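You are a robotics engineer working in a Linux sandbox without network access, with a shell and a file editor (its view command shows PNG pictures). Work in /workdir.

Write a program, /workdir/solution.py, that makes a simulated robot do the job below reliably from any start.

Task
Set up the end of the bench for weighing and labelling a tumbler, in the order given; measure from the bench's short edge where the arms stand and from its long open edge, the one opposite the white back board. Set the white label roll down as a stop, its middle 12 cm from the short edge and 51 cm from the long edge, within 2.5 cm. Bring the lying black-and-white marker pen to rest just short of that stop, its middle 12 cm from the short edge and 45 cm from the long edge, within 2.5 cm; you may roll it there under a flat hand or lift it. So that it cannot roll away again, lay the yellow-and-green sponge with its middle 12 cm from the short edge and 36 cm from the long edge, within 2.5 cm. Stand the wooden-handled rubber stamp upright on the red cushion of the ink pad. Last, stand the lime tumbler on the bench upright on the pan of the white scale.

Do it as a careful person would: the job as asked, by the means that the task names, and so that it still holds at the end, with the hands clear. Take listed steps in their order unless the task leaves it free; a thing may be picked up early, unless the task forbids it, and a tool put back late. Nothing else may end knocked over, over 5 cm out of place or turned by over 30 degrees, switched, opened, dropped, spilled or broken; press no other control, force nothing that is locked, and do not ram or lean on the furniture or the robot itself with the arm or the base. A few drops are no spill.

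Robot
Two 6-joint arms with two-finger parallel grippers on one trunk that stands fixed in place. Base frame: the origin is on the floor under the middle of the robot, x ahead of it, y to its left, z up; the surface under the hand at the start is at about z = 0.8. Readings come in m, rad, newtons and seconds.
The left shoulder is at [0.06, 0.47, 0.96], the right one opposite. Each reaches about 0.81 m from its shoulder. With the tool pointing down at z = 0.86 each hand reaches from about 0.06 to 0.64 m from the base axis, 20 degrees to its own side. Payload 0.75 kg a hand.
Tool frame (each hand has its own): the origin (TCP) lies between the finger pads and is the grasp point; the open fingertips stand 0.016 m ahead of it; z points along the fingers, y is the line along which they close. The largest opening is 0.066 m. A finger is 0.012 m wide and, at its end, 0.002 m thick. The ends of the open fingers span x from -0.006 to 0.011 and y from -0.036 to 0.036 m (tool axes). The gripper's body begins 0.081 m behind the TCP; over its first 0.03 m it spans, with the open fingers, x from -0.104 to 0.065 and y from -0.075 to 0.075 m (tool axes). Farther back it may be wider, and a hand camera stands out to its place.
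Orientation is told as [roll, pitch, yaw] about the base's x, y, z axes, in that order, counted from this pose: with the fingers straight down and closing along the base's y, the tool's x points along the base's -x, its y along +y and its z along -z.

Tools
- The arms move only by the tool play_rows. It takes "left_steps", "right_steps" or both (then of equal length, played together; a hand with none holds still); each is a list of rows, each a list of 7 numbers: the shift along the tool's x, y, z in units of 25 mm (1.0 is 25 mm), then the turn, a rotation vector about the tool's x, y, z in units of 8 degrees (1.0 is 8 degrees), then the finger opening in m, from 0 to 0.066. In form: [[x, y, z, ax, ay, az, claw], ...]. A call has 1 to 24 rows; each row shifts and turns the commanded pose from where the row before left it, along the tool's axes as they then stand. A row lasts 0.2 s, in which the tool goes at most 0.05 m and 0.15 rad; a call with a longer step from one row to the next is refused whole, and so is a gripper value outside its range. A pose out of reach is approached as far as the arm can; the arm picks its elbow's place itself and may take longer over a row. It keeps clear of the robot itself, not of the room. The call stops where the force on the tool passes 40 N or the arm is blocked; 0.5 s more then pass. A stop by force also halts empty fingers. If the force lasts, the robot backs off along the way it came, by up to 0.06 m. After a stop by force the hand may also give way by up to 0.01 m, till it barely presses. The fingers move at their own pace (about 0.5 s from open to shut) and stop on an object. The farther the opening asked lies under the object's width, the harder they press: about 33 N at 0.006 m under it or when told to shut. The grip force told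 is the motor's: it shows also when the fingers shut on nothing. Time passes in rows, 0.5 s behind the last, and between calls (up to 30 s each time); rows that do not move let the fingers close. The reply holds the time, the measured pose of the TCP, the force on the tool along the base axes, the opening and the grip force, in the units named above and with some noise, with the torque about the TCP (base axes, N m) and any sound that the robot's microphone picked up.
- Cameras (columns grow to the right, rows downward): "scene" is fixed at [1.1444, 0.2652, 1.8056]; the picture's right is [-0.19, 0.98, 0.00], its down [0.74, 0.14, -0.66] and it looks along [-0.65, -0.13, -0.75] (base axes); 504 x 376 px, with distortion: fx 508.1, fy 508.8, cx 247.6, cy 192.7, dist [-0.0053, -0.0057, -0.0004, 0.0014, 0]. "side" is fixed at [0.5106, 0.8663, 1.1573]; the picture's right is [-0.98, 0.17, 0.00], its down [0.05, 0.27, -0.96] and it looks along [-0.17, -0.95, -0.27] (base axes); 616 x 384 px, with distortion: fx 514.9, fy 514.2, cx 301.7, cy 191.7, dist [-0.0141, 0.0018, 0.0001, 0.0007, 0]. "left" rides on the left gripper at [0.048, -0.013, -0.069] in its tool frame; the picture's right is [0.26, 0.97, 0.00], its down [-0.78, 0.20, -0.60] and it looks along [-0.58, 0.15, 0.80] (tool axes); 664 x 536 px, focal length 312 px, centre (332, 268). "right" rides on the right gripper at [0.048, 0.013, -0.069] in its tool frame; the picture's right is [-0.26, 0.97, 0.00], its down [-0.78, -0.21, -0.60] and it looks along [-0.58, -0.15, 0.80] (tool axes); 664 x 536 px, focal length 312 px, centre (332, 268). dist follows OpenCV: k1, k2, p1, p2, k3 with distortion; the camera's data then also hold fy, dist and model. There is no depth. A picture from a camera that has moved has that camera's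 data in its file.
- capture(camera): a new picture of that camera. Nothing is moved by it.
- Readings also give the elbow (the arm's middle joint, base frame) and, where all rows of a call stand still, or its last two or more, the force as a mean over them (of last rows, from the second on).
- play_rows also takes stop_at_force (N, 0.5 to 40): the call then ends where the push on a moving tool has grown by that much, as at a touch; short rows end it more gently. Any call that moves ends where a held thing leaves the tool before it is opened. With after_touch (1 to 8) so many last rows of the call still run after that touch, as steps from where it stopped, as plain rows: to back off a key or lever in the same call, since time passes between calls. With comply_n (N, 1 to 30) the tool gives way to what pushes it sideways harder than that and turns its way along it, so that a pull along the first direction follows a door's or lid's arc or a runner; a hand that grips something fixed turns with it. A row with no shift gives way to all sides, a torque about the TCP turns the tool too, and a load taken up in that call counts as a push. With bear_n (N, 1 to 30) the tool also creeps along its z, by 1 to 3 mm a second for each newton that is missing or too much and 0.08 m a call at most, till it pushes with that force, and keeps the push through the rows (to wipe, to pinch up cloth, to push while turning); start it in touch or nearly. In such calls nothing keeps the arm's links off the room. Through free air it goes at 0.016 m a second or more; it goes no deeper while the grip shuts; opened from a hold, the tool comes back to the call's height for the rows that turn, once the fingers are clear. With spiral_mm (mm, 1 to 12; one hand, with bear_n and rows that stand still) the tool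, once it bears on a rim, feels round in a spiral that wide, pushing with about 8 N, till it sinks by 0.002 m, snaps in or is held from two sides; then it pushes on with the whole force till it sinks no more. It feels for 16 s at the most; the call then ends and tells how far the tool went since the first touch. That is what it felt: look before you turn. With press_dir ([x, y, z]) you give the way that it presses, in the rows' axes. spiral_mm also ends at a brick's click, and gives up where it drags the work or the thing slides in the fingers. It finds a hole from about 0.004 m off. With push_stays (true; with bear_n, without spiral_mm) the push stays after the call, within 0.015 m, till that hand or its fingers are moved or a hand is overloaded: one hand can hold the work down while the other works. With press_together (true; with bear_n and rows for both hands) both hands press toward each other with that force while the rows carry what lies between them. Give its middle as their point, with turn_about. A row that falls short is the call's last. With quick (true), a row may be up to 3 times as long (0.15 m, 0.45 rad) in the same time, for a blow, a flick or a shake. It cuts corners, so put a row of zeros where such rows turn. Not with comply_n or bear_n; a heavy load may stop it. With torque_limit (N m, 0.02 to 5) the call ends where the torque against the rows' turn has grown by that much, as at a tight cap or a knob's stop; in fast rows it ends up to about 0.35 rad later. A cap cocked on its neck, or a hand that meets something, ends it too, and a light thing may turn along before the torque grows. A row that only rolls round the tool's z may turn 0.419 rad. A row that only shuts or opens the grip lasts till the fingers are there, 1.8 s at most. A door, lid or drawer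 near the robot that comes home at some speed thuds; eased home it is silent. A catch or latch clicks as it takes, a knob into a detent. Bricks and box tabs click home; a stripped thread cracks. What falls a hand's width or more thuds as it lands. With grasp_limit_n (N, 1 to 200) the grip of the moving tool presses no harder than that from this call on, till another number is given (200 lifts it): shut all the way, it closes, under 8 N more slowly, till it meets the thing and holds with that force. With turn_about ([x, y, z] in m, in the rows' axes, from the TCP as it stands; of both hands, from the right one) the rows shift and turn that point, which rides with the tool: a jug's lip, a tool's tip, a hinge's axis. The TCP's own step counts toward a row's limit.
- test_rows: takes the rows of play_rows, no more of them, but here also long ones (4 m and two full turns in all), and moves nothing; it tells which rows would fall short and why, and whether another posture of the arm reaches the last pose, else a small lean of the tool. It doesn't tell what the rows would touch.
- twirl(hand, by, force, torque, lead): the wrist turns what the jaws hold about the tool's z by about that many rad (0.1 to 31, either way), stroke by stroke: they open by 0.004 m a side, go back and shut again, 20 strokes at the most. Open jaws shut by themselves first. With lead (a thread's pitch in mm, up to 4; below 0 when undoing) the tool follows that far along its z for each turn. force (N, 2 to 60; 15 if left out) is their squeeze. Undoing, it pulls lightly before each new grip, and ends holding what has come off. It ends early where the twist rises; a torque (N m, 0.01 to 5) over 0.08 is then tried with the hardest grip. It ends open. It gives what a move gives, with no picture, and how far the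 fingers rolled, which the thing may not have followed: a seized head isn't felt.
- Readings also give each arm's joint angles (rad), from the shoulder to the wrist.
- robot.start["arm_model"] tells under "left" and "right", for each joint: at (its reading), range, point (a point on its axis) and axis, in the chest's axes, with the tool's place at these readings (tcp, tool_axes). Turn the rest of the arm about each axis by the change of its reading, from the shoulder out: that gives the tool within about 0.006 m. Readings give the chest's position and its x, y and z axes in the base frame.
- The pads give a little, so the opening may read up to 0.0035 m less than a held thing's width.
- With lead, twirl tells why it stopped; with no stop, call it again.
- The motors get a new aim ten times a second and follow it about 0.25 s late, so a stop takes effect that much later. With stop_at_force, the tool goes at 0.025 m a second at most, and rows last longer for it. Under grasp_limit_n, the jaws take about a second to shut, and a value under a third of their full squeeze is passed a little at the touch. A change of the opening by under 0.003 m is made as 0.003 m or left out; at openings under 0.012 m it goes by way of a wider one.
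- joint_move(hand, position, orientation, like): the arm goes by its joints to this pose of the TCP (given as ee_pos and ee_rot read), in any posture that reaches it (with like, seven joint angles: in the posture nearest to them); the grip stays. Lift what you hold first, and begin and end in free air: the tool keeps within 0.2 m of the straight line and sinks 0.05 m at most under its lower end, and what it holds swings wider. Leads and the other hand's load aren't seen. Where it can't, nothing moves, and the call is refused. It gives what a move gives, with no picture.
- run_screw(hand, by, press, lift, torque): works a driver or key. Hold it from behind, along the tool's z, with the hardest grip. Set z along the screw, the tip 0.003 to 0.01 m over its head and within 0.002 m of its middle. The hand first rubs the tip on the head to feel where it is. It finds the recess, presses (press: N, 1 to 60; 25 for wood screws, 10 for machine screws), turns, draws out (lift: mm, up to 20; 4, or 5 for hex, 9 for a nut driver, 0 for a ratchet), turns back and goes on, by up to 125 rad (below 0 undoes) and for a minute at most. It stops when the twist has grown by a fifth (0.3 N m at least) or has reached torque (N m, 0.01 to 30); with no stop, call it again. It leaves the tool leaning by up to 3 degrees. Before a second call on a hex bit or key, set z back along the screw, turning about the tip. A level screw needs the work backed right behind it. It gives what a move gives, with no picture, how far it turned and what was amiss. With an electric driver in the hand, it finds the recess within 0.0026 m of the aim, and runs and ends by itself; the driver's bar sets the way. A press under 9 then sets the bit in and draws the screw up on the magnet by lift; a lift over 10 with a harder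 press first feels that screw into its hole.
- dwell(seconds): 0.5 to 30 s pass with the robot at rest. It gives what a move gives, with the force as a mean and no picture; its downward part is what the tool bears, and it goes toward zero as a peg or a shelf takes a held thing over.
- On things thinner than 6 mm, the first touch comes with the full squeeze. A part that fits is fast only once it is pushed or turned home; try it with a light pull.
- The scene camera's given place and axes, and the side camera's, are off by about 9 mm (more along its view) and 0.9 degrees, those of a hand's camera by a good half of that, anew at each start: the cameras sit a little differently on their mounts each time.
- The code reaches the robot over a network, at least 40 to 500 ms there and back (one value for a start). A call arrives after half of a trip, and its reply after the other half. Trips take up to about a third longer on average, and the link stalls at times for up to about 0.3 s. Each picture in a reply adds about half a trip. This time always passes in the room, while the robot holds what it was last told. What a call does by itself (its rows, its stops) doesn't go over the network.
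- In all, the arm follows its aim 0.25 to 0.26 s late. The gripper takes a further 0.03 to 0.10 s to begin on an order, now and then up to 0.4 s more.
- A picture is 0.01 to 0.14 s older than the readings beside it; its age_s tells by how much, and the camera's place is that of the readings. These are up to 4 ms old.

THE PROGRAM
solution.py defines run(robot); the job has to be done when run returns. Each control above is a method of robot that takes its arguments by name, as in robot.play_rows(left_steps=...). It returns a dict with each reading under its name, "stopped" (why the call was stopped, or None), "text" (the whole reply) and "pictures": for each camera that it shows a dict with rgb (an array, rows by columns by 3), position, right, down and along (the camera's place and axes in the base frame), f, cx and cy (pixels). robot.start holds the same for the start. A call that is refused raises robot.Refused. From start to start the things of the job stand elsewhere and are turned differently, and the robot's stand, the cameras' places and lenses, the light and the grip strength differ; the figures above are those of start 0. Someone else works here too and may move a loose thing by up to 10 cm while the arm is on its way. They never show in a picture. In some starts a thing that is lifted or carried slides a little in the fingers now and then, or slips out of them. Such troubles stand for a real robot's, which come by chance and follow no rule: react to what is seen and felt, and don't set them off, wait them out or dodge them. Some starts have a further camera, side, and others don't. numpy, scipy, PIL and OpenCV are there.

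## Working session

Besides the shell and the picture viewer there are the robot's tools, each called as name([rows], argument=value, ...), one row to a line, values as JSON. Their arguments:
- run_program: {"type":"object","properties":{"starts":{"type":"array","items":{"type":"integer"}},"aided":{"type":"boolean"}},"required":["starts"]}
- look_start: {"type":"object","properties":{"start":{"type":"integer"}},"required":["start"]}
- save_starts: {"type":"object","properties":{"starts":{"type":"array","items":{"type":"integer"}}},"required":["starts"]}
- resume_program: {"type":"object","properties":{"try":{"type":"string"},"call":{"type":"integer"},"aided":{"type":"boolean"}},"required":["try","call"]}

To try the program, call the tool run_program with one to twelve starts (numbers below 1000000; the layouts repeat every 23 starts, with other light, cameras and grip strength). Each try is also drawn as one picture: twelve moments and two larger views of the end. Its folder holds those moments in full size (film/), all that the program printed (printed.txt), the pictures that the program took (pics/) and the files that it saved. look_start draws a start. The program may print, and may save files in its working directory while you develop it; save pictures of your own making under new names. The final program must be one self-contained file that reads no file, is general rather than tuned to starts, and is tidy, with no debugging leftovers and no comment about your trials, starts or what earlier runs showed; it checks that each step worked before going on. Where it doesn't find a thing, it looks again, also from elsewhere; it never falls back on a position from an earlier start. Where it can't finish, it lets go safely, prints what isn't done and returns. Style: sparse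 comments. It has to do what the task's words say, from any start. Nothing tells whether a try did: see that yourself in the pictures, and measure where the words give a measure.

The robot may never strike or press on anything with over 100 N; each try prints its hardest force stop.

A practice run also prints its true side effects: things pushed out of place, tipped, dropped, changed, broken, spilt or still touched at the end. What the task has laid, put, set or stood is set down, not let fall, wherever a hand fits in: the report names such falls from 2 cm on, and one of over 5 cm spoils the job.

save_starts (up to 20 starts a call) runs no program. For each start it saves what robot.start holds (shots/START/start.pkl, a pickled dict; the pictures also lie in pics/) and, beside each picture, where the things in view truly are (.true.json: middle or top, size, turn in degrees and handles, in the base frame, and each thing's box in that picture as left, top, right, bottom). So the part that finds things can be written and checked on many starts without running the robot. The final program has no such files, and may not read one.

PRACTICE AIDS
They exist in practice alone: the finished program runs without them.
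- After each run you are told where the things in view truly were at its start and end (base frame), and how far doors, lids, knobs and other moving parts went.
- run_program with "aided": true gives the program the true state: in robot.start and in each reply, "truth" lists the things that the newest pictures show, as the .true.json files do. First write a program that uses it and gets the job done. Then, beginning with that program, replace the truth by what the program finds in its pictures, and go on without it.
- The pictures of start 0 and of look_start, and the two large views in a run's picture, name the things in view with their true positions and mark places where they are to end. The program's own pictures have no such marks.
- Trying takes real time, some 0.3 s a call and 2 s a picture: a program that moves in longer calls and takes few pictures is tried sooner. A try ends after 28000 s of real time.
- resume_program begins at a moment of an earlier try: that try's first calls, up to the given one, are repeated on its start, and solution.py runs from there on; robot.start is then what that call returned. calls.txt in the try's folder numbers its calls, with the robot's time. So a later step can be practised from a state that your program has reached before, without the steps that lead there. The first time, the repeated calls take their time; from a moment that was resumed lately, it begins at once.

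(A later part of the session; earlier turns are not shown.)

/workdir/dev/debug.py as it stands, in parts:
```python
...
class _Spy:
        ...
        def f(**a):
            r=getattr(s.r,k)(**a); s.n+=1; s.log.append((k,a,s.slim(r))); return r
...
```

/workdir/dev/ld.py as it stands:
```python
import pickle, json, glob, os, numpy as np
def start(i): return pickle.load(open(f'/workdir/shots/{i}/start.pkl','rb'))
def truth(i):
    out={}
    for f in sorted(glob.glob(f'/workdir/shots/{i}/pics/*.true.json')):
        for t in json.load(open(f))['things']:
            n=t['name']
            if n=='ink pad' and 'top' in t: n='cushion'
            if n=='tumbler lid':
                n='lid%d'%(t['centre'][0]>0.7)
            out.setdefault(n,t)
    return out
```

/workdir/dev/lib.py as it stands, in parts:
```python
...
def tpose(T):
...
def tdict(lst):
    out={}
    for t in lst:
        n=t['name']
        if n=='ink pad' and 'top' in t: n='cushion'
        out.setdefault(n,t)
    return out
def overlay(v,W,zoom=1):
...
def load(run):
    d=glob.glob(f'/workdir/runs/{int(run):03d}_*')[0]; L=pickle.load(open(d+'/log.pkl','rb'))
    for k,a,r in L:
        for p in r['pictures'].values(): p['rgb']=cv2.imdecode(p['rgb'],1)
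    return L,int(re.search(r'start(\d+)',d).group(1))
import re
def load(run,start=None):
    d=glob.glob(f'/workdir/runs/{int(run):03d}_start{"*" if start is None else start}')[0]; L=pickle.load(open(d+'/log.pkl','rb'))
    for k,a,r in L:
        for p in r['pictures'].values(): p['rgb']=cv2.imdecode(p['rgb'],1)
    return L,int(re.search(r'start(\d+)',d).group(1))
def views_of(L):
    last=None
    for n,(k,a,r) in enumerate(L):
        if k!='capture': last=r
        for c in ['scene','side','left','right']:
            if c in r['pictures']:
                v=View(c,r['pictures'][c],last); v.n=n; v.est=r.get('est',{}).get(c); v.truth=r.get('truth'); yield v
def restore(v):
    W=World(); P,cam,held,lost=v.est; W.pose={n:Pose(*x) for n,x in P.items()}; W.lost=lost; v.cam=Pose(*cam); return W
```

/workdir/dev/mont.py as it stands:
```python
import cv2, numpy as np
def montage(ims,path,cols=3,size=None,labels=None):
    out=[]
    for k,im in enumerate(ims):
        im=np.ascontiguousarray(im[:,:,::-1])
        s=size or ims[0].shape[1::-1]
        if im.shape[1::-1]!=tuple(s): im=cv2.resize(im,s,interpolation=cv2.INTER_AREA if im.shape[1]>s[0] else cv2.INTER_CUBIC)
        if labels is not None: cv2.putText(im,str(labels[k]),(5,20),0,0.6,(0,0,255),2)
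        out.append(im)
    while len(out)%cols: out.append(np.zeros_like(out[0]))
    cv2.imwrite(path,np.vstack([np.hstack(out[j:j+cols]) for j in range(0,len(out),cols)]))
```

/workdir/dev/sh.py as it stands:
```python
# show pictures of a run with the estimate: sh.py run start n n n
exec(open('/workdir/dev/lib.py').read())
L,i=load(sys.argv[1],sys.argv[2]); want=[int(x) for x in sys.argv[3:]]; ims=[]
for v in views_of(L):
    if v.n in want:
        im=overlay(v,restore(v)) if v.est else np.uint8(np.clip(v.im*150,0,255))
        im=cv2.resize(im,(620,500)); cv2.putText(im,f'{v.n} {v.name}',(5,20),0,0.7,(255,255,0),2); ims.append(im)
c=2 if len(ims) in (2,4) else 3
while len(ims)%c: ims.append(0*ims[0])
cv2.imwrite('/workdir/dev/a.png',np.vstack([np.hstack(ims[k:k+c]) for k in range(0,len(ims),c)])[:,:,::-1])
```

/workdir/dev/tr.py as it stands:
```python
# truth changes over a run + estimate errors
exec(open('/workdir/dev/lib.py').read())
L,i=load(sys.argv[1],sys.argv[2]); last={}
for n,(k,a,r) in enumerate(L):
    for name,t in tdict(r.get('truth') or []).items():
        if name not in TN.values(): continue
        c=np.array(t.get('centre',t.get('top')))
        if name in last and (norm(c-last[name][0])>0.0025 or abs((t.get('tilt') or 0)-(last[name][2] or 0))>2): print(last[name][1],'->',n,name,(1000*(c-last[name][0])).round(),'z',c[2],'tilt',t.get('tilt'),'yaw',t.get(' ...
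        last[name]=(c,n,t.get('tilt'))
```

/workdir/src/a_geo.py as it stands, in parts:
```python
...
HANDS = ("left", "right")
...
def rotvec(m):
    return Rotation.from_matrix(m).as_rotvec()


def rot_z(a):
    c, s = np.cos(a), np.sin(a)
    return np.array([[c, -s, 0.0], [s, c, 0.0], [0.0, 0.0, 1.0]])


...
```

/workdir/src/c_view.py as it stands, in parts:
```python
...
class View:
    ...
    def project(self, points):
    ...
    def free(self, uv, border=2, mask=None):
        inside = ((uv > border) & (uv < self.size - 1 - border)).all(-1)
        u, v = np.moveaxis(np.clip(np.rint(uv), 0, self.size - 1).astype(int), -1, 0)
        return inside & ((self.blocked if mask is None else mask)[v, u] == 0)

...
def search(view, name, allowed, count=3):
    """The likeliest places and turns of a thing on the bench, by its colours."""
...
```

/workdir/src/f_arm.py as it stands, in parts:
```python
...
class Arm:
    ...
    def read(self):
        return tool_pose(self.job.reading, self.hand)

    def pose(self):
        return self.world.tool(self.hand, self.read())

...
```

```bash
cd /workdir && export OMP_NUM_THREADS=1 OPENBLAS_NUM_THREADS=1 && awk '$1>=115 && $1<=330' runs/030_start111/notes.txt | grep -v "  move \| option " | cut -c1-150 | head -150; python dev/tr.py 30 111 | tail -50
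```

```text
119   look left pe1.0 sp1.4 tu1.4 sc1.2  [1, -3, 0] [2.9, -0.4, -4.0]
121   look left pe1.1 sp1.3 tu1.4 sc1.2  [2, -3, 0] [2.8, -0.4, -4.1]
122   look scene ro1.4 pe1.2 sp1.2 st1.4 pa1.4 tu1.4 sc1.3
123   look side ro1.3 pe1.2 sp1.3 st1.3 pa1.4 tu1.4 sc1.3
123 PLACED sponge [-0.1014, 2.4675, 0.1262]
123 PLAN stamp right  [-15.0, 0.0, 24.0]
127   look right st1.1 pa1.4  [6, -1, 4] [-2.2, -2.9, 0.2]
131   look right st1.1 pa1.4  [6, 0, 4] [-2.1, -2.6, 0.7]
137   gripped 0.03 22.4 [1.3773, 0.7078, 0.1301, 3.2282, -6.8524, -1.9509]
139   load 0.9489 0.76 0.5682 0.5 0.5572
139   look right   [6, 0, 4] [-2.1, -2.5, 0.7]
139   held 0.03 21.9 [1.6, 0.4, -1.7] [-0.5, -2.8, -1.5]
141   look scene ro1.4 pe1.3 sp1.2 pa1.3 tu1.4 sc1.3
142   load 0.9802 0.7887 0.5379 0.6 0.9018
142   look right pa1.2  [4, 0, 5] [-2.8, -1.5, -0.0]
142   held 0.03 22.2 [2.4, 0.6, -2.0] [-1.4, -8.7, -0.2]
142   REFUGE True [-50.0, 86.6, -34.7, -0.4, 8.3, 0.0]
145   look scene ro1.0 pe1.0 sp1.2 pa1.4 tu1.4 sc1.3
146   load 0.8896 0.6528 0.5455 0.6 0.0099
146   look right pa1.2  [5, -2, 4] [-2.7, -2.0, -0.5]
146   held 0.03 21.7 [-0.3, -0.1, 0.2] [-0.1, 0.3, -0.0]
149   set [-3.0856, -1.7478, -4.1787, -5.1749, 23.7034, -3.7728]
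154   look right st1.3 pa1.4  [8, 0, 7] [-3.2, -0.9, -0.8]
155   look scene sp1.2 st1.1 pa1.4 tu1.4 sc1.3
156   look side ro1.3 pe1.2 sp1.4 st1.2 pa1.4 tu1.4 sc1.3
156 PLAN stamp right  [-8.0, 0.0, 24.0]
158   look right st1.1 pa1.4  [5, 1, 11] [-2.7, -0.7, 1.0]
161   look right st1.0 pa1.3  [4, 3, 9] [-2.6, -0.5, 1.1]
168   gripped 0.0273 22.1 [-1.915, -0.2151, -0.0546, -5.9063, 7.7139, 2.0347]
170   load 0.8863 0.7606 0.5379 0.5859 3.9262
170   look right pa1.3  [4, 4, 8] [-2.3, -0.3, 1.0]
170   held 0.0273 21.5 [2.2, 0.4, -8.3] [0.2, -6.9, 2.2]
170   REFUGE True [0.0, 0.0, -31.6, -0.1, 6.7, 0.0]
173   look scene ro1.0 pe1.0 sp1.2 pa1.4 tu1.4 sc1.3
174   load 1.0437 0.7123 0.553 0.9297 0.9787
174   look right pa1.3  [5, 2, 7] [-2.6, -0.3, 0.5]
174   held 0.0273 21.7 [0.8, -0.1, -0.2] [1.2, 5.4, -0.5]
177   set [-2.0142, -0.8201, -6.1325, -5.3449, 18.1527, -2.4472]
182   look right st1.3 pa1.4  [7, 1, 8] [-2.8, -0.5, 0.0]
183   look scene sp1.2 st1.2 pa1.4 tu1.4 sc1.3
184   look side ro1.3 pe1.2 sp1.4 st1.3 pa1.4 tu1.4 sc1.3
184 PLAN stamp right  [-8.0, -0.0, 24.0]
186   look right st1.1 pa1.4  [5, 1, 12] [-2.4, -0.5, 1.5]
190   look right st1.1 pa1.3  [4, 3, 10] [-2.2, -0.3, 1.6]
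194   gripped 0.0269 22.3 [-1.2205, -0.2907, 0.7058, -3.6791, 5.2877, 1.4609]
196   load 0.8524 0.6806 0.5455 0.6 3.2536
196   look right pa1.3  [4, 4, 10] [-1.9, -0.1, 1.5]
196   held 0.0269 21.7 [1.7, 0.4, -7.3] [-1.7, -2.5, -4.8]
196   REFUGE True [-0.0, 0.0, -31.9, 0.4, 2.5, 0.0]
199   set [-2.3537, -1.258, -5.2621, -6.4527, 15.2866, -7.174]
204   look right st1.1 pa1.4  [5, 1, 11] [-2.2, -0.4, 1.1]
205   look scene sp1.2 st1.4 pa1.4 tu1.4 sc1.3
206   look side ro1.3 pe1.2 sp1.4 st1.2 pa1.4 tu1.4 sc1.3
206 PLAN stamp right  [-8.0, 0.0, 24.0]
208   look right st1.1 pa1.4  [4, 0, 12] [-2.1, -0.5, 2.0]
211   look right st1.1 pa1.3  [3, 3, 11] [-1.9, -0.2, 2.2]
216   gripped 0.0276 21.8 [0.4996, 0.7424, -0.6225, 1.6755, -6.4169, 4.6989]
218   load 0.8508 0.7324 0.5379 0.6 4.5897
218   look right pa1.3  [4, 3, 10] [-1.7, -0.2, 2.0]
218   held 0.0276 21.8 [2.9, 0.4, -8.8] [-1.2, -5.8, 0.7]
218   REFUGE True [0.0, -0.0, -32.1, -0.8, 6.1, -0.0]
221   look scene pe1.0 sp1.2 pa1.4 tu1.4 sc1.3
222   load 0.9341 0.7042 0.5379 0.6 0.0773
222   look right pa1.3  [4, 2, 9] [-1.9, -0.2, 1.4]
222   held 0.0276 22.3 [0.5, 0.2, -1.1] [0.2, -0.6, 0.0]
225   set [-3.5457, -1.3996, -6.986, -5.7315, 26.4492, -5.5271]
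230   look right st1.2 pa1.4  [6, 0, 10] [-2.3, -0.6, 0.8]
231   look scene sp1.2 st1.3 pa1.4 tu1.4 sc1.3
232   look side ro1.3 pe1.2 sp1.4 st1.3 pa1.4 tu1.4 sc1.3
232 PLAN stamp right  [-9.0, 0.0, 24.0]
234   look right st1.1 pa1.4  [5, 0, 13] [-2.0, -0.5, 1.8]
237   look right st1.1 pa1.3  [4, 3, 10] [-1.8, -0.3, 2.0]
240   gripped 0.027 21.3 [0.7549, 1.472, 1.2124, -2.1349, -0.2986, -0.8226]
242   load 0.8351 0.662 0.5379 0.6 2.9408
242   look right pa1.3  [4, 4, 10] [-1.7, -0.2, 1.8]
242   held 0.027 22.1 [1.2, 0.4, -6.7] [-2.2, -1.9, -5.3]
242   REFUGE True [0.0, -0.0, -30.9, 0.0, 2.0, 0.0]
245   set [-2.5964, 0.1578, -5.2668, -2.3677, 14.8861, -2.6041]
250   look right st1.0 pa1.4  [5, 1, 9] [-2.1, -0.9, 1.2]
251   look scene sp1.2 st1.4 pa1.4 tu1.4 sc1.3
252   look side ro1.3 pe1.2 sp1.4 st1.3 pa1.4 tu1.4 sc1.3
252 PLAN stamp right  [-19.0, 0.0, 24.0]
254   look right st1.1 pa1.4  [6, 1, 11] [-2.2, -1.1, 1.3]
258   look right st1.1 pa1.3  [5, 3, 10] [-2.4, -0.8, 1.7]
262   gripped 0.0279 22.3 [0.1575, -0.1643, -0.6459, 1.0404, -3.2095, 5.2155]
264   load 0.8986 0.6901 0.5379 0.6667 2.4917
264   look right pa1.2  [5, 3, 10] [-2.3, -0.7, 1.5]
264   held 0.0279 22.3 [2.5, 0.2, -6.7] [-0.1, -4.2, 0.8]
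264   REFUGE True [-0.0, 0.0, -29.6, 1.3, 4.1, 0.0]
267   set [-3.2442, -1.756, -4.8241, -3.7272, 21.4431, -9.7799]
272   look right st1.1 pa1.4  [7, 2, 9] [-3.0, -0.7, 0.9]
273   look scene pe1.0 sp1.3 st1.2 pa1.4 tu1.4 sc1.3
274   look side ro1.3 pe1.2 sp1.3 st1.3 pa1.4 tu1.4 sc1.3
274 PLAN stamp right  [-9.0, 0.0, 24.0]
276   look right st1.1 pa1.4  [6, 2, 11] [-2.7, -0.1, 1.6]
280   look right st1.0 pa1.3  [5, 4, 10] [-2.5, 0.2, 1.7]
287   gripped 0.0276 22.3 [-2.0433, 0.2752, -1.0398, 2.6294, 1.0862, 2.0989]
289   load 0.8496 0.75 0.5455 0.6281 6.3646
289   look right pa1.4  [5, 5, 9] [-2.2, 0.3, 1.5]
289   held 0.0276 22.1 [2.3, 0.4, -8.1] [0.7, 0.2, -0.1]
289   REFUGE True [0.0, 0.0, -29.4, 0.3, -0.2, 0.0]
292   set [-3.7771, -0.5096, -5.3307, -3.7339, 22.9554, -7.2841]
297   look right st1.0 pa1.4  [6, 3, 9] [-2.4, -0.5, 1.1]
298   look scene sp1.2 st1.4 pa1.4 tu1.4 sc1.3
299   look side ro1.3 pe1.2 sp1.4 st1.2 pa1.4 tu1.4 sc1.3
299 PLAN stamp right  [-19.0, 0.0, 24.0]
301   look right st1.1 pa1.4  [7, 2, 11] [-2.5, -0.6, 1.2]
304   look right st1.0 pa1.3  [6, 3, 9] [-2.3, -0.9, 1.4]
310   gripped 0.0283 22.3 [-0.849, 0.4363, -0.5546, 1.5246, 0.6839, -5.3347]
312   load 0.9627 0.7222 0.5455 0.6667 1.1475
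312   look right pa1.3  [6, 4, 8] [-2.2, -0.8, 1.2]
312   held 0.0283 21.9 [0.4, 0.3, -4.4] [-0.3, -3.4, -0.9]
314   look scene ro1.4 pe1.3 sp1.2 pa1.2 tu1.4 sc1.3
315   load 0.9574 0.6944 0.5455 0.6667 0.03
315   look right pa1.2  [8, 2, 7] [-2.5, -0.1, 1.1]
315   held 0.0283 22.3 [0.9, 0.4, -5.0] [-0.3, -3.9, -0.6]
318   set [-2.4147, -0.6146, -0.376, -3.0823, 7.7444, -0.4154]
323   look right st1.1 pa1.1  [10, 1, 9] [-3.0, 0.7, 0.6]
324   look scene ro1.4 pe1.3 sp1.2 st1.4 pa1.2 tu1.4 sc1.3
325   look side ro1.3 pe1.2 sp1.3 st1.3 pa1.0 tu1.4 sc1.3
325 PLACED stamp [1.3988, -2.2807, 1.3295]
325 PLAN tumbler right  [15.0, 0.0, 50.0]
327   look right st1.1 pa0.8 tu1.4 sc1.3  [4, 7, 8] [-0.4, -2.5, 1.4]
330   look right tu1.4 sc1.3  [4, 9, 6] [-0.6, -2.3, 1.2]
111 -> 112 sponge [ -1.   3. -13.] z 0.829 tilt None yaw None
112 -> 113 sponge [ 0. -1. -3.] z 0.826 tilt None yaw None
113 -> 114 sponge [  1.   2. -10.] z 0.816 tilt None yaw None
137 -> 138 rubber stamp [ 1.  0. 26.] z 0.865 tilt 0 yaw -89.0
139 -> 140 rubber stamp [ 114. -116.    4.] z 0.869 tilt 1 yaw -83.0
143 -> 144 rubber stamp [-44.  86.  -7.] z 0.863 tilt 9 yaw -83.0
146 -> 147 rubber stamp [ -1.   0. -14.] z 0.849 tilt 9 yaw -83.0
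147 -> 148 rubber stamp [-1.  0. -5.] z 0.844 tilt 9 yaw -83.0
148 -> 149 rubber stamp [ 4.  2. -3.] z 0.841 tilt 10 yaw -84.0
150 -> 151 rubber stamp [-6.  0. -2.] z 0.839 tilt 0 yaw -84.0
168 -> 169 rubber stamp [ 0.  0. 26.] z 0.865 tilt 0 yaw -84.0
171 -> 172 rubber stamp [ 3.  1. -5.] z 0.861 tilt 7 yaw -84.0
174 -> 175 rubber stamp [  0.  -2. -14.] z 0.847 tilt 7 yaw -84.0
175 -> 176 rubber stamp [ 0. -1. -4.] z 0.843 tilt 7 yaw -84.0
176 -> 177 rubber stamp [ 3.  2. -3.] z 0.84 tilt 6 yaw -84.0
178 -> 179 rubber stamp [-4. -1. -1.] z 0.839 tilt 0 yaw -84.0
194 -> 195 rubber stamp [ 1. -1. 26.] z 0.865 tilt 0 yaw -85.0
196 -> 197 rubber stamp [  1.   0. -19.] z 0.847 tilt 2 yaw -85.0
198 -> 199 rubber stamp [ 1.  1. -7.] z 0.839 tilt 2 yaw -85.0
216 -> 217 rubber stamp [ 0. -1. 25.] z 0.864 tilt 0 yaw -85.0
219 -> 220 rubber stamp [ 2.  1. -7.] z 0.859 tilt 6 yaw -85.0
222 -> 223 rubber stamp [  1.  -2. -13.] z 0.846 tilt 6 yaw -85.0
223 -> 224 rubber stamp [ 0. -1. -5.] z 0.841 tilt 6 yaw -85.0
224 -> 225 rubber stamp [ 4.  3. -1.] z 0.84 tilt 4 yaw -85.0
226 -> 227 rubber stamp [-4.  0. -1.] z 0.839 tilt 0 yaw -85.0
240 -> 241 rubber stamp [ 1.  0. 25.] z 0.864 tilt 0 yaw -85.0
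242 -> 243 rubber stamp [  1.   0. -16.] z 0.848 tilt 2 yaw -85.0
244 -> 245 rubber stamp [ 1. -1. -8.] z 0.839 tilt 1 yaw -85.0
262 -> 263 rubber stamp [ 0.  0. 24.] z 0.863 tilt 0 yaw -85.0
264 -> 265 rubber stamp [  3.   0. -16.] z 0.847 tilt 5 yaw -85.0
265 -> 266 rubber stamp [ 0. -1. -3.] z 0.844 tilt 5 yaw -85.0
266 -> 267 rubber stamp [ 3.  1. -4.] z 0.84 tilt 4 yaw -85.0
268 -> 269 rubber stamp [-1.  1. -1.] z 0.839 tilt 0 yaw -85.0
287 -> 288 rubber stamp [ 0.  0. 24.] z 0.863 tilt 0 yaw -85.0
289 -> 290 rubber stamp [ -2.   0. -15.] z 0.849 tilt 0 yaw -85.0
290 -> 291 rubber stamp [ 2. -2. -6.] z 0.843 tilt 0 yaw -85.0
291 -> 292 rubber stamp [ 3.  2. -4.] z 0.839 tilt 0 yaw -85.0
310 -> 311 rubber stamp [ 1.  0. 24.] z 0.863 tilt 0 yaw -85.0
312 -> 313 rubber stamp [ 23. -95.  10.] z 0.873 tilt 0 yaw -78.0
315 -> 316 rubber stamp [ 1. -2. -8.] z 0.865 tilt 0 yaw -78.0
316 -> 317 rubber stamp [ 0.  0. -3.] z 0.862 tilt 0 yaw -78.0
317 -> 318 rubber stamp [ 2.  2. -9.] z 0.853 tilt 0 yaw -78.0
334 -> 335 lime travel tumbler [-1.  1. 20.] z 0.917 tilt 1 yaw -1.0
336 -> 337 lime travel tumbler [ 5.  1. 17.] z 0.934 tilt 0 yaw 18.0
338 -> 339 lime travel tumbler [41. -4. -2.] z 0.932 tilt 0 yaw 20.0
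340 -> 341 lime travel tumbler [53. -4.  1.] z 0.933 tilt 0 yaw 20.0
342 -> 343 lime travel tumbler [33. -5. -1.] z 0.932 tilt 0 yaw 20.0
345 -> 346 lime travel tumbler [ 0. -1. -7.] z 0.925 tilt 1 yaw 20.0
346 -> 347 lime travel tumbler [1. 3. 5.] z 0.93 tilt 0 yaw 20.0
347 -> 348 lime travel tumbler [  1.   2. -15.] z 0.915 tilt 0 yaw 21.0
```

```bash
cd /workdir && export OMP_NUM_THREADS=1 OPENBLAS_NUM_THREADS=1 && python dev/sh.py 30 111 131 139 142 158 161 170 && cat > dev/t35.py <<'E'
exec(open('/workdir/dev/lib.py').read())
L,i=load(sys.argv[1],sys.argv[2]); T={}
for v in views_of(L):
    T.update(tdict(v.truth or []))
    if v.est is None or not int(sys.argv[3])<=v.n<=int(sys.argv[4]): continue
    W=restore(v); tp=tpose(T)
    print(v.n,v.name,' '.join('%s%s'%(n[:3],np.round(1000*(W.pose[n].p-tp[n].p),0).astype(int).tolist()) for n in W.pose if n in tp and n!=v.est[2] and n in('stamp','pad','scale','tumbler')), 'R',np.round(1000*W.pose['right'].p).astype(int).tolist(),'mount',np.round(1000*W.pose['right mount'].p,1).tolist(),np.degrees(rotvec(W.pose['right mount'].R)).round(1).tolist())
E
python dev/t35.py 30 111 0 215 | grep -v " left "
```

```text
Traceback (most recent call last):
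  File "/workdir/dev/t35.py", line 7, in <module>
    print(v.n,v.name,' '.join('%s%s'%(n[:3],np.round(1000*(W.pose[n].p-tp[n].p),0).astype(int).tolist()) for n in W.pose if n in tp and n!=v.est[2] and n in('stamp','pad','scale','tumbler')), 'R',np.round(1000*W.pose['right'].p).astype(int).tolist(),'mount',np.round(1000*W.pose['right mount'].p,1).tolist(),np.degrees(rotvec(W.pose['right mount'].R)).round(1).tolist())
                                                                                                                                                                                                                                                                                ~~~~~~^^^^^^^^^^^^^^^
KeyError: 'right mount'
```

View /workdir/dev/a.png

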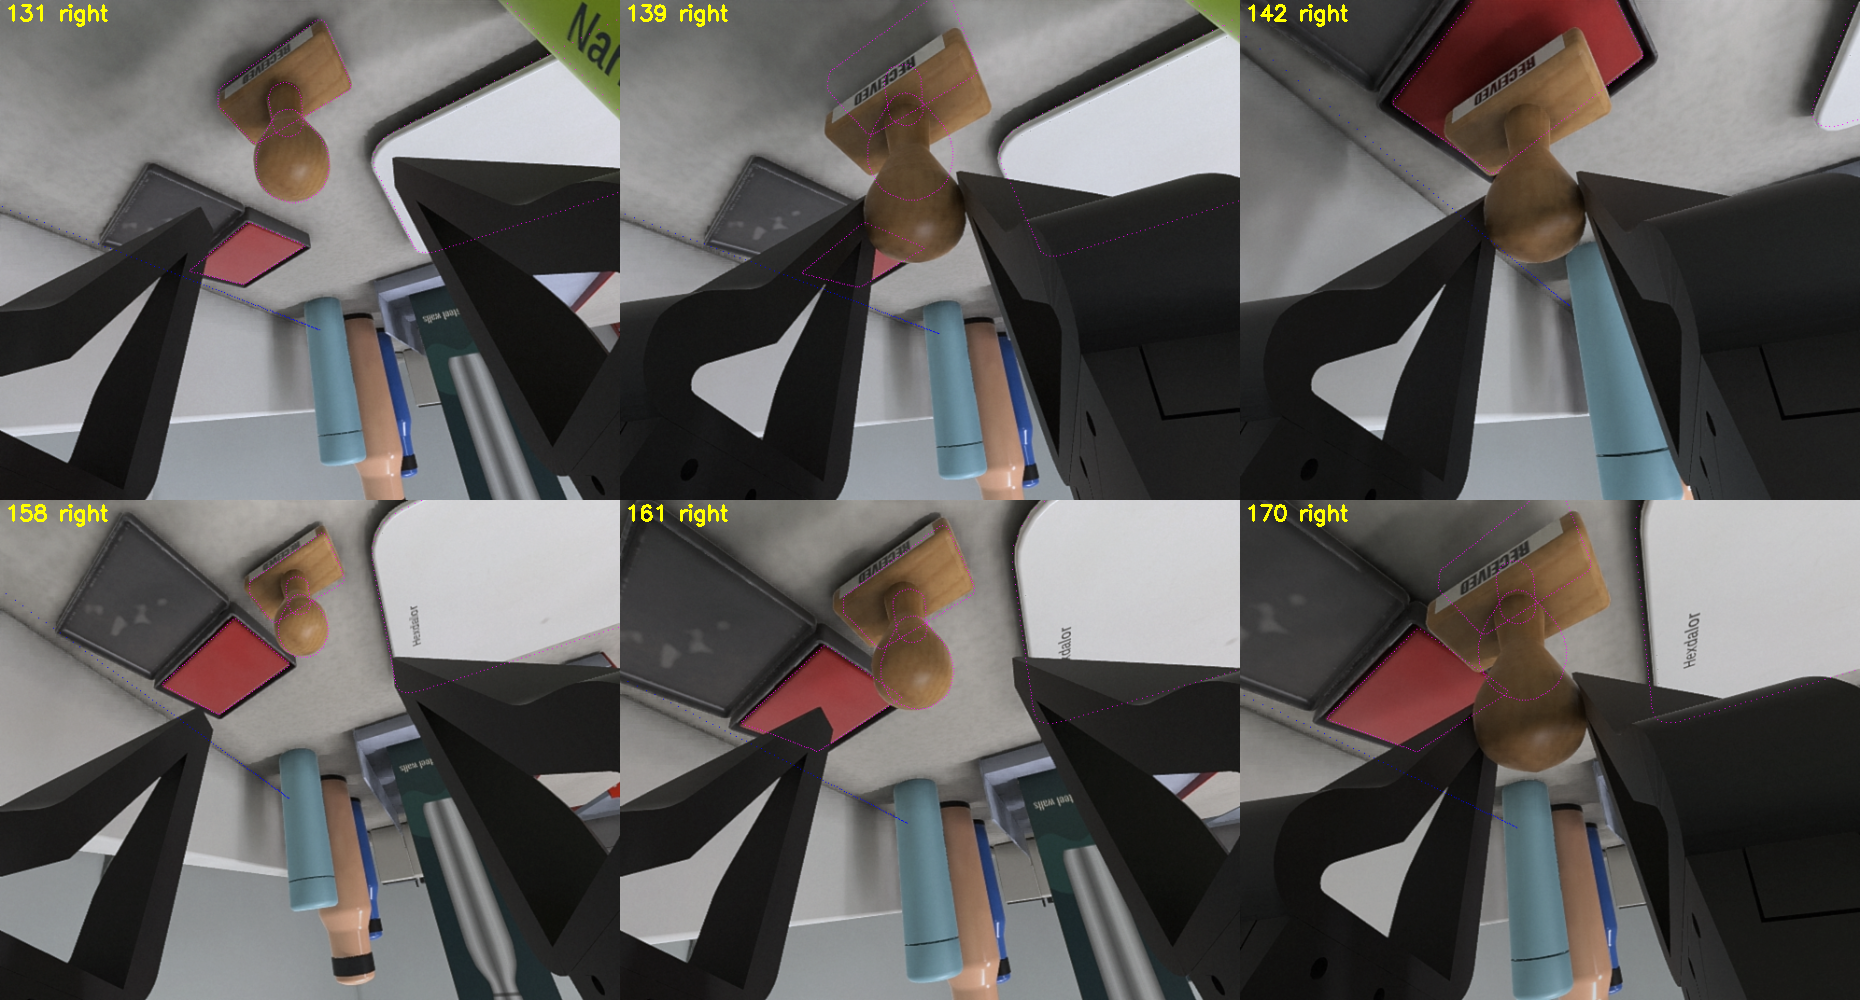

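```bash
cd /workdir && export OMP_NUM_THREADS=1 OPENBLAS_NUM_THREADS=1 && cat > dev/t36.py <<'E'
# close views of the stamp, sorted by the side that faces the camera
exec(open('/workdir/dev/lib.py').read())
out=[]
for run in sys.argv[1:]:
  for d in sorted(glob.glob(f'/workdir/runs/{int(run):03d}_*')):
    st=re.search(r'start(\d+)',d).group(1); L,i=load(run,st); T={}; best=None
    for v in views_of(L):
        T.update(tdict(v.truth or []))
        if v.name not in HANDS or v.est is None or v.est[2] or 'stamp' not in v.est[0] or 'rubber stamp' not in T: continue
        W=restore(v); P=W.pose['stamp']; uv,dep=v.project(P([0,0,0.03]))
        if dep<0.05 or dep>0.2 or not v.free(uv,70): continue
        ty=np.radians(T['rubber stamp']['yaw']); e=rot_z(ty).T@(v.cam.p-P.p)
        if best is None or dep<best[0]:
            im=overlay(v,W,2); x,y=np.int32(uv*2); r=int(0.06*v.f[0]/dep*2)
            c=cv2.resize(cv2.getRectSubPix(im,(2*r,2*r),(float(x),float(y))),(300,300))
            cv2.putText(c,'%s %d,%d'%(st,1000*e[0],1000*e[1]),(5,20),0,0.6,(255,255,0),2); best=(dep,e[1],c)
    if best: out.append(best)
out.sort(key=lambda b:b[1]); ims=[b[2] for b in out]
while len(ims)%6: ims.append(0*ims[0])
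cv2.imwrite('/workdir/dev/a.png',np.vstack([np.hstack(ims[k:k+6]) for k in range(0,len(ims),6)])[:,:,::-1])
E
python dev/t36.py 27 28 30; sed -i "s/^    W=restore(v); tp=tpose(T)/    W=restore(v); tp=tpose(T)\n    if 'right mount' not in W.pose: continue/" dev/t35.py; python dev/t35.py 30 111 0 215 | grep -v " left " | cut -c1-170
```

```text
0 right sta[3, -5, 0] pad[6, -5, 0] tum[3, -4, 0] sca[4, -3, 0] R [4, -9, 0] mount [45.5, 16.1, -74.3] [-25.7, -33.2, 101.0]
2 right sta[3, -4, 0] pad[5, -5, 0] tum[2, -3, 0] sca[3, -2, 0] R [4, -5, 1] mount [45.5, 16.1, -74.3] [-25.7, -33.2, 101.0]
4 right sta[3, -4, 0] pad[5, -5, 0] tum[2, -3, 0] sca[3, -2, 0] R [3, -10, 1] mount [45.5, 16.0, -74.3] [-25.7, -33.2, 101.0]
11 scene sta[3, -5, 0] pad[5, -5, 0] tum[2, -4, 0] sca[4, -3, 0] R [2, -11, 2] mount [45.5, 16.0, -74.3] [-25.7, -33.2, 101.0]
12 side sta[3, -5, 0] pad[5, -5, 0] tum[2, -4, 0] sca[4, -3, 0] R [2, -11, 2] mount [45.5, 16.0, -74.3] [-25.7, -33.2, 101.0]
14 right sta[3, -5, 0] pad[5, -5, 0] tum[2, -4, 0] sca[3, -3, 0] R [5, -7, -1] mount [45.5, 16.0, -74.3] [-25.7, -33.2, 101.0]
18 right sta[3, -5, 0] pad[5, -5, 0] tum[2, -4, 0] sca[3, -3, 0] R [5, -6, -1] mount [45.5, 16.0, -74.3] [-25.7, -33.2, 101.0]
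23 right sta[3, -5, 0] pad[5, -5, 0] tum[2, -4, 0] sca[3, -3, 0] R [4, -5, -1] mount [45.5, 16.0, -74.3] [-25.7, -33.2, 101.0]
25 scene sta[3, -4, 0] pad[5, -4, 0] tum[3, -3, 0] sca[4, -2, 0] R [4, -4, -1] mount [45.5, 16.0, -74.3] [-25.7, -33.2, 101.0]
26 right sta[3, -4, 0] pad[5, -4, 0] tum[3, -3, 0] sca[4, -2, 0] R [4, -3, 0] mount [45.5, 16.0, -74.3] [-25.7, -33.2, 101.0]
34 right sta[3, -4, 0] pad[5, -4, 0] tum[3, -3, 0] sca[4, -2, 0] R [5, -4, -1] mount [45.5, 16.0, -74.3] [-25.7, -33.2, 101.0]
35 scene sta[3, -4, 0] pad[5, -4, 0] tum[3, -3, 0] sca[4, -2, 0] R [5, -4, -1] mount [45.5, 16.0, -74.3] [-25.7, -33.2, 101.0]
36 side sta[3, -4, 0] pad[5, -4, 0] tum[3, -3, 0] sca[4, -2, 0] R [5, -4, -1] mount [45.5, 16.0, -74.3] [-25.7, -33.2, 101.0]
50 scene sta[3, -4, 0] pad[5, -4, 0] tum[3, -3, 0] sca[4, -2, 0] R [5, -4, -1] mount [45.5, 16.0, -74.3] [-25.7, -33.2, 101.0]
60 scene sta[3, -4, 0] pad[5, -5, 0] tum[3, -3, 0] sca[4, -2, 0] R [5, -4, -1] mount [45.5, 16.0, -74.3] [-25.7, -33.2, 101.0]
61 side sta[3, -4, 0] pad[5, -5, 0] tum[3, -3, 0] sca[4, -2, 0] R [5, -4, -1] mount [45.5, 16.0, -74.3] [-25.7, -33.2, 101.0]
89 scene sta[3, -4, 0] pad[5, -5, 0] tum[3, -3, 0] sca[4, -3, 0] R [5, -4, -1] mount [45.5, 16.0, -74.3] [-25.7, -33.2, 101.0]
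90 side sta[3, -4, 0] pad[5, -5, 0] tum[3, -3, 0] sca[4, -3, 0] R [5, -4, -1] mount [45.5, 16.0, -74.3] [-25.7, -33.2, 101.0]
110 scene sta[3, -4, 0] pad[5, -5, 0] tum[3, -3, 0] sca[4, -3, 0] R [5, -4, -1] mount [45.5, 16.0, -74.3] [-25.7, -33.2, 101.0]
122 scene sta[3, -4, 0] pad[5, -5, 0] tum[3, -3, 0] sca[4, -3, 0] R [5, -4, -1] mount [45.5, 16.0, -74.3] [-25.7, -33.2, 101.0]
123 side sta[3, -4, 0] pad[5, -5, 0] tum[3, -3, 0] sca[4, -3, 0] R [5, -4, -1] mount [45.5, 16.0, -74.3] [-25.7, -33.2, 101.0]
127 right sta[4, -5, 0] pad[5, -5, 0] tum[3, -3, 0] sca[4, -3, 0] R [6, -1, 4] mount [45.5, 16.0, -74.3] [-25.7, -33.2, 101.0]
131 right sta[4, -5, 0] pad[5, -5, 0] tum[3, -3, 0] sca[4, -3, 0] R [6, 0, 4] mount [45.5, 16.0, -74.3] [-25.7, -33.2, 101.0]
139 right pad[5, -5, 0] tum[3, -3, 0] sca[4, -3, 0] R [6, 0, 4] mount [45.5, 16.0, -74.3] [-25.7, -33.2, 101.0]
141 scene pad[5, -5, 0] tum[3, -3, 0] sca[4, -3, 0] R [6, 0, 4] mount [45.5, 16.0, -74.3] [-25.7, -33.2, 101.0]
142 right pad[5, -5, 0] tum[3, -3, 0] sca[4, -3, 0] R [4, 0, 5] mount [45.5, 16.0, -74.3] [-25.7, -33.2, 101.0]
145 scene pad[5, -5, 0] tum[3, -3, 0] sca[4, -3, 0] R [4, 0, 5] mount [45.5, 16.0, -74.3] [-25.7, -33.2, 101.0]
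146 right pad[5, -5, 0] tum[3, -3, 0] sca[4, -3, 0] R [5, -2, 4] mount [45.5, 16.0, -74.3] [-25.7, -33.2, 101.0]
154 right sta[8, -3, 0] pad[6, -5, 0] tum[4, -3, 0] sca[5, -2, 0] R [8, 0, 7] mount [45.5, 16.0, -74.3] [-25.7, -33.2, 101.0]
155 scene sta[6, -4, 0] pad[6, -5, 0] tum[4, -3, 0] sca[5, -2, 0] R [6, -1, 7] mount [45.5, 16.0, -74.3] [-25.7, -33.2, 101.0]
156 side sta[5, -4, 0] pad[6, -5, 0] tum[4, -3, 0] sca[5, -2, 0] R [5, -1, 7] mount [45.5, 16.1, -74.3] [-25.7, -33.2, 101.0]
158 right sta[8, -4, 0] pad[6, -5, 0] tum[4, -3, 0] sca[5, -2, 0] R [5, 1, 11] mount [45.5, 16.1, -74.3] [-25.7, -33.2, 101.0]
161 right sta[7, -3, 0] pad[6, -5, 0] tum[4, -3, 0] sca[5, -2, 0] R [4, 3, 9] mount [45.5, 16.1, -74.3] [-25.7, -33.2, 101.0]
170 right pad[6, -5, 0] tum[4, -3, 0] sca[5, -2, 0] R [4, 4, 8] mount [45.5, 16.1, -74.3] [-25.7, -33.2, 101.0]
173 scene pad[6, -5, 0] tum[4, -3, 0] sca[5, -2, 0] R [4, 4, 8] mount [45.5, 16.1, -74.3] [-25.7, -33.2, 101.0]
174 right pad[6, -5, 0] tum[4, -3, 0] sca[5, -2, 0] R [5, 2, 7] mount [45.5, 16.1, -74.3] [-25.7, -33.2, 101.0]
182 right sta[8, -2, 0] pad[6, -4, 0] tum[4, -2, 0] sca[5, -2, 0] R [7, 1, 8] mount [45.5, 16.1, -74.3] [-25.7, -33.2, 101.0]
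183 scene sta[6, -3, 0] pad[6, -4, -1] tum[4, -2, 0] sca[6, -2, 0] R [5, 0, 8] mount [45.5, 16.1, -74.3] [-25.7, -33.2, 101.0]
184 side sta[6, -3, 0] pad[6, -4, -1] tum[5, -2, 0] sca[6, -2, 0] R [5, 0, 8] mount [45.5, 16.1, -74.3] [-25.7, -33.2, 101.0]
186 right sta[8, -3, 0] pad[6, -4, -1] tum[5, -2, 0] sca[6, -2, 0] R [5, 1, 12] mount [45.5, 16.1, -74.3] [-25.7, -33.2, 101.0]
190 right sta[8, -2, 0] pad[6, -4, -1] tum[5, -2, 0] sca[6, -2, 0] R [4, 3, 10] mount [45.5, 16.1, -74.3] [-25.7, -33.2, 101.0]
196 right pad[6, -4, -1] tum[4, -2, 0] sca[6, -2, 0] R [4, 4, 10] mount [45.5, 16.1, -74.3] [-25.7, -33.2, 101.0]
204 right sta[8, -3, 0] pad[6, -4, -1] tum[4, -2, 0] sca[5, -2, 0] R [5, 1, 11] mount [45.5, 16.1, -74.3] [-25.7, -33.2, 101.0]
205 scene sta[6, -3, 0] pad[6, -4, -1] tum[4, -2, 0] sca[6, -1, 0] R [4, 0, 11] mount [45.5, 16.1, -74.3] [-25.7, -33.2, 101.0]
206 side sta[6, -3, 0] pad[6, -4, -1] tum[4, -2, 0] sca[6, -1, 0] R [4, 0, 11] mount [45.5, 16.1, -74.3] [-25.7, -33.2, 101.0]
208 right sta[7, -3, 0] pad[6, -4, -1] tum[4, -2, 0] sca[6, -1, 0] R [4, 0, 12] mount [45.5, 16.1, -74.3] [-25.7, -33.2, 101.0]
211 right sta[8, -3, 0] pad[6, -4, -1] tum[4, -2, 0] sca[6, -1, 0] R [3, 3, 11] mount [45.5, 16.1, -74.3] [-25.7, -33.2, 101.0]
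```

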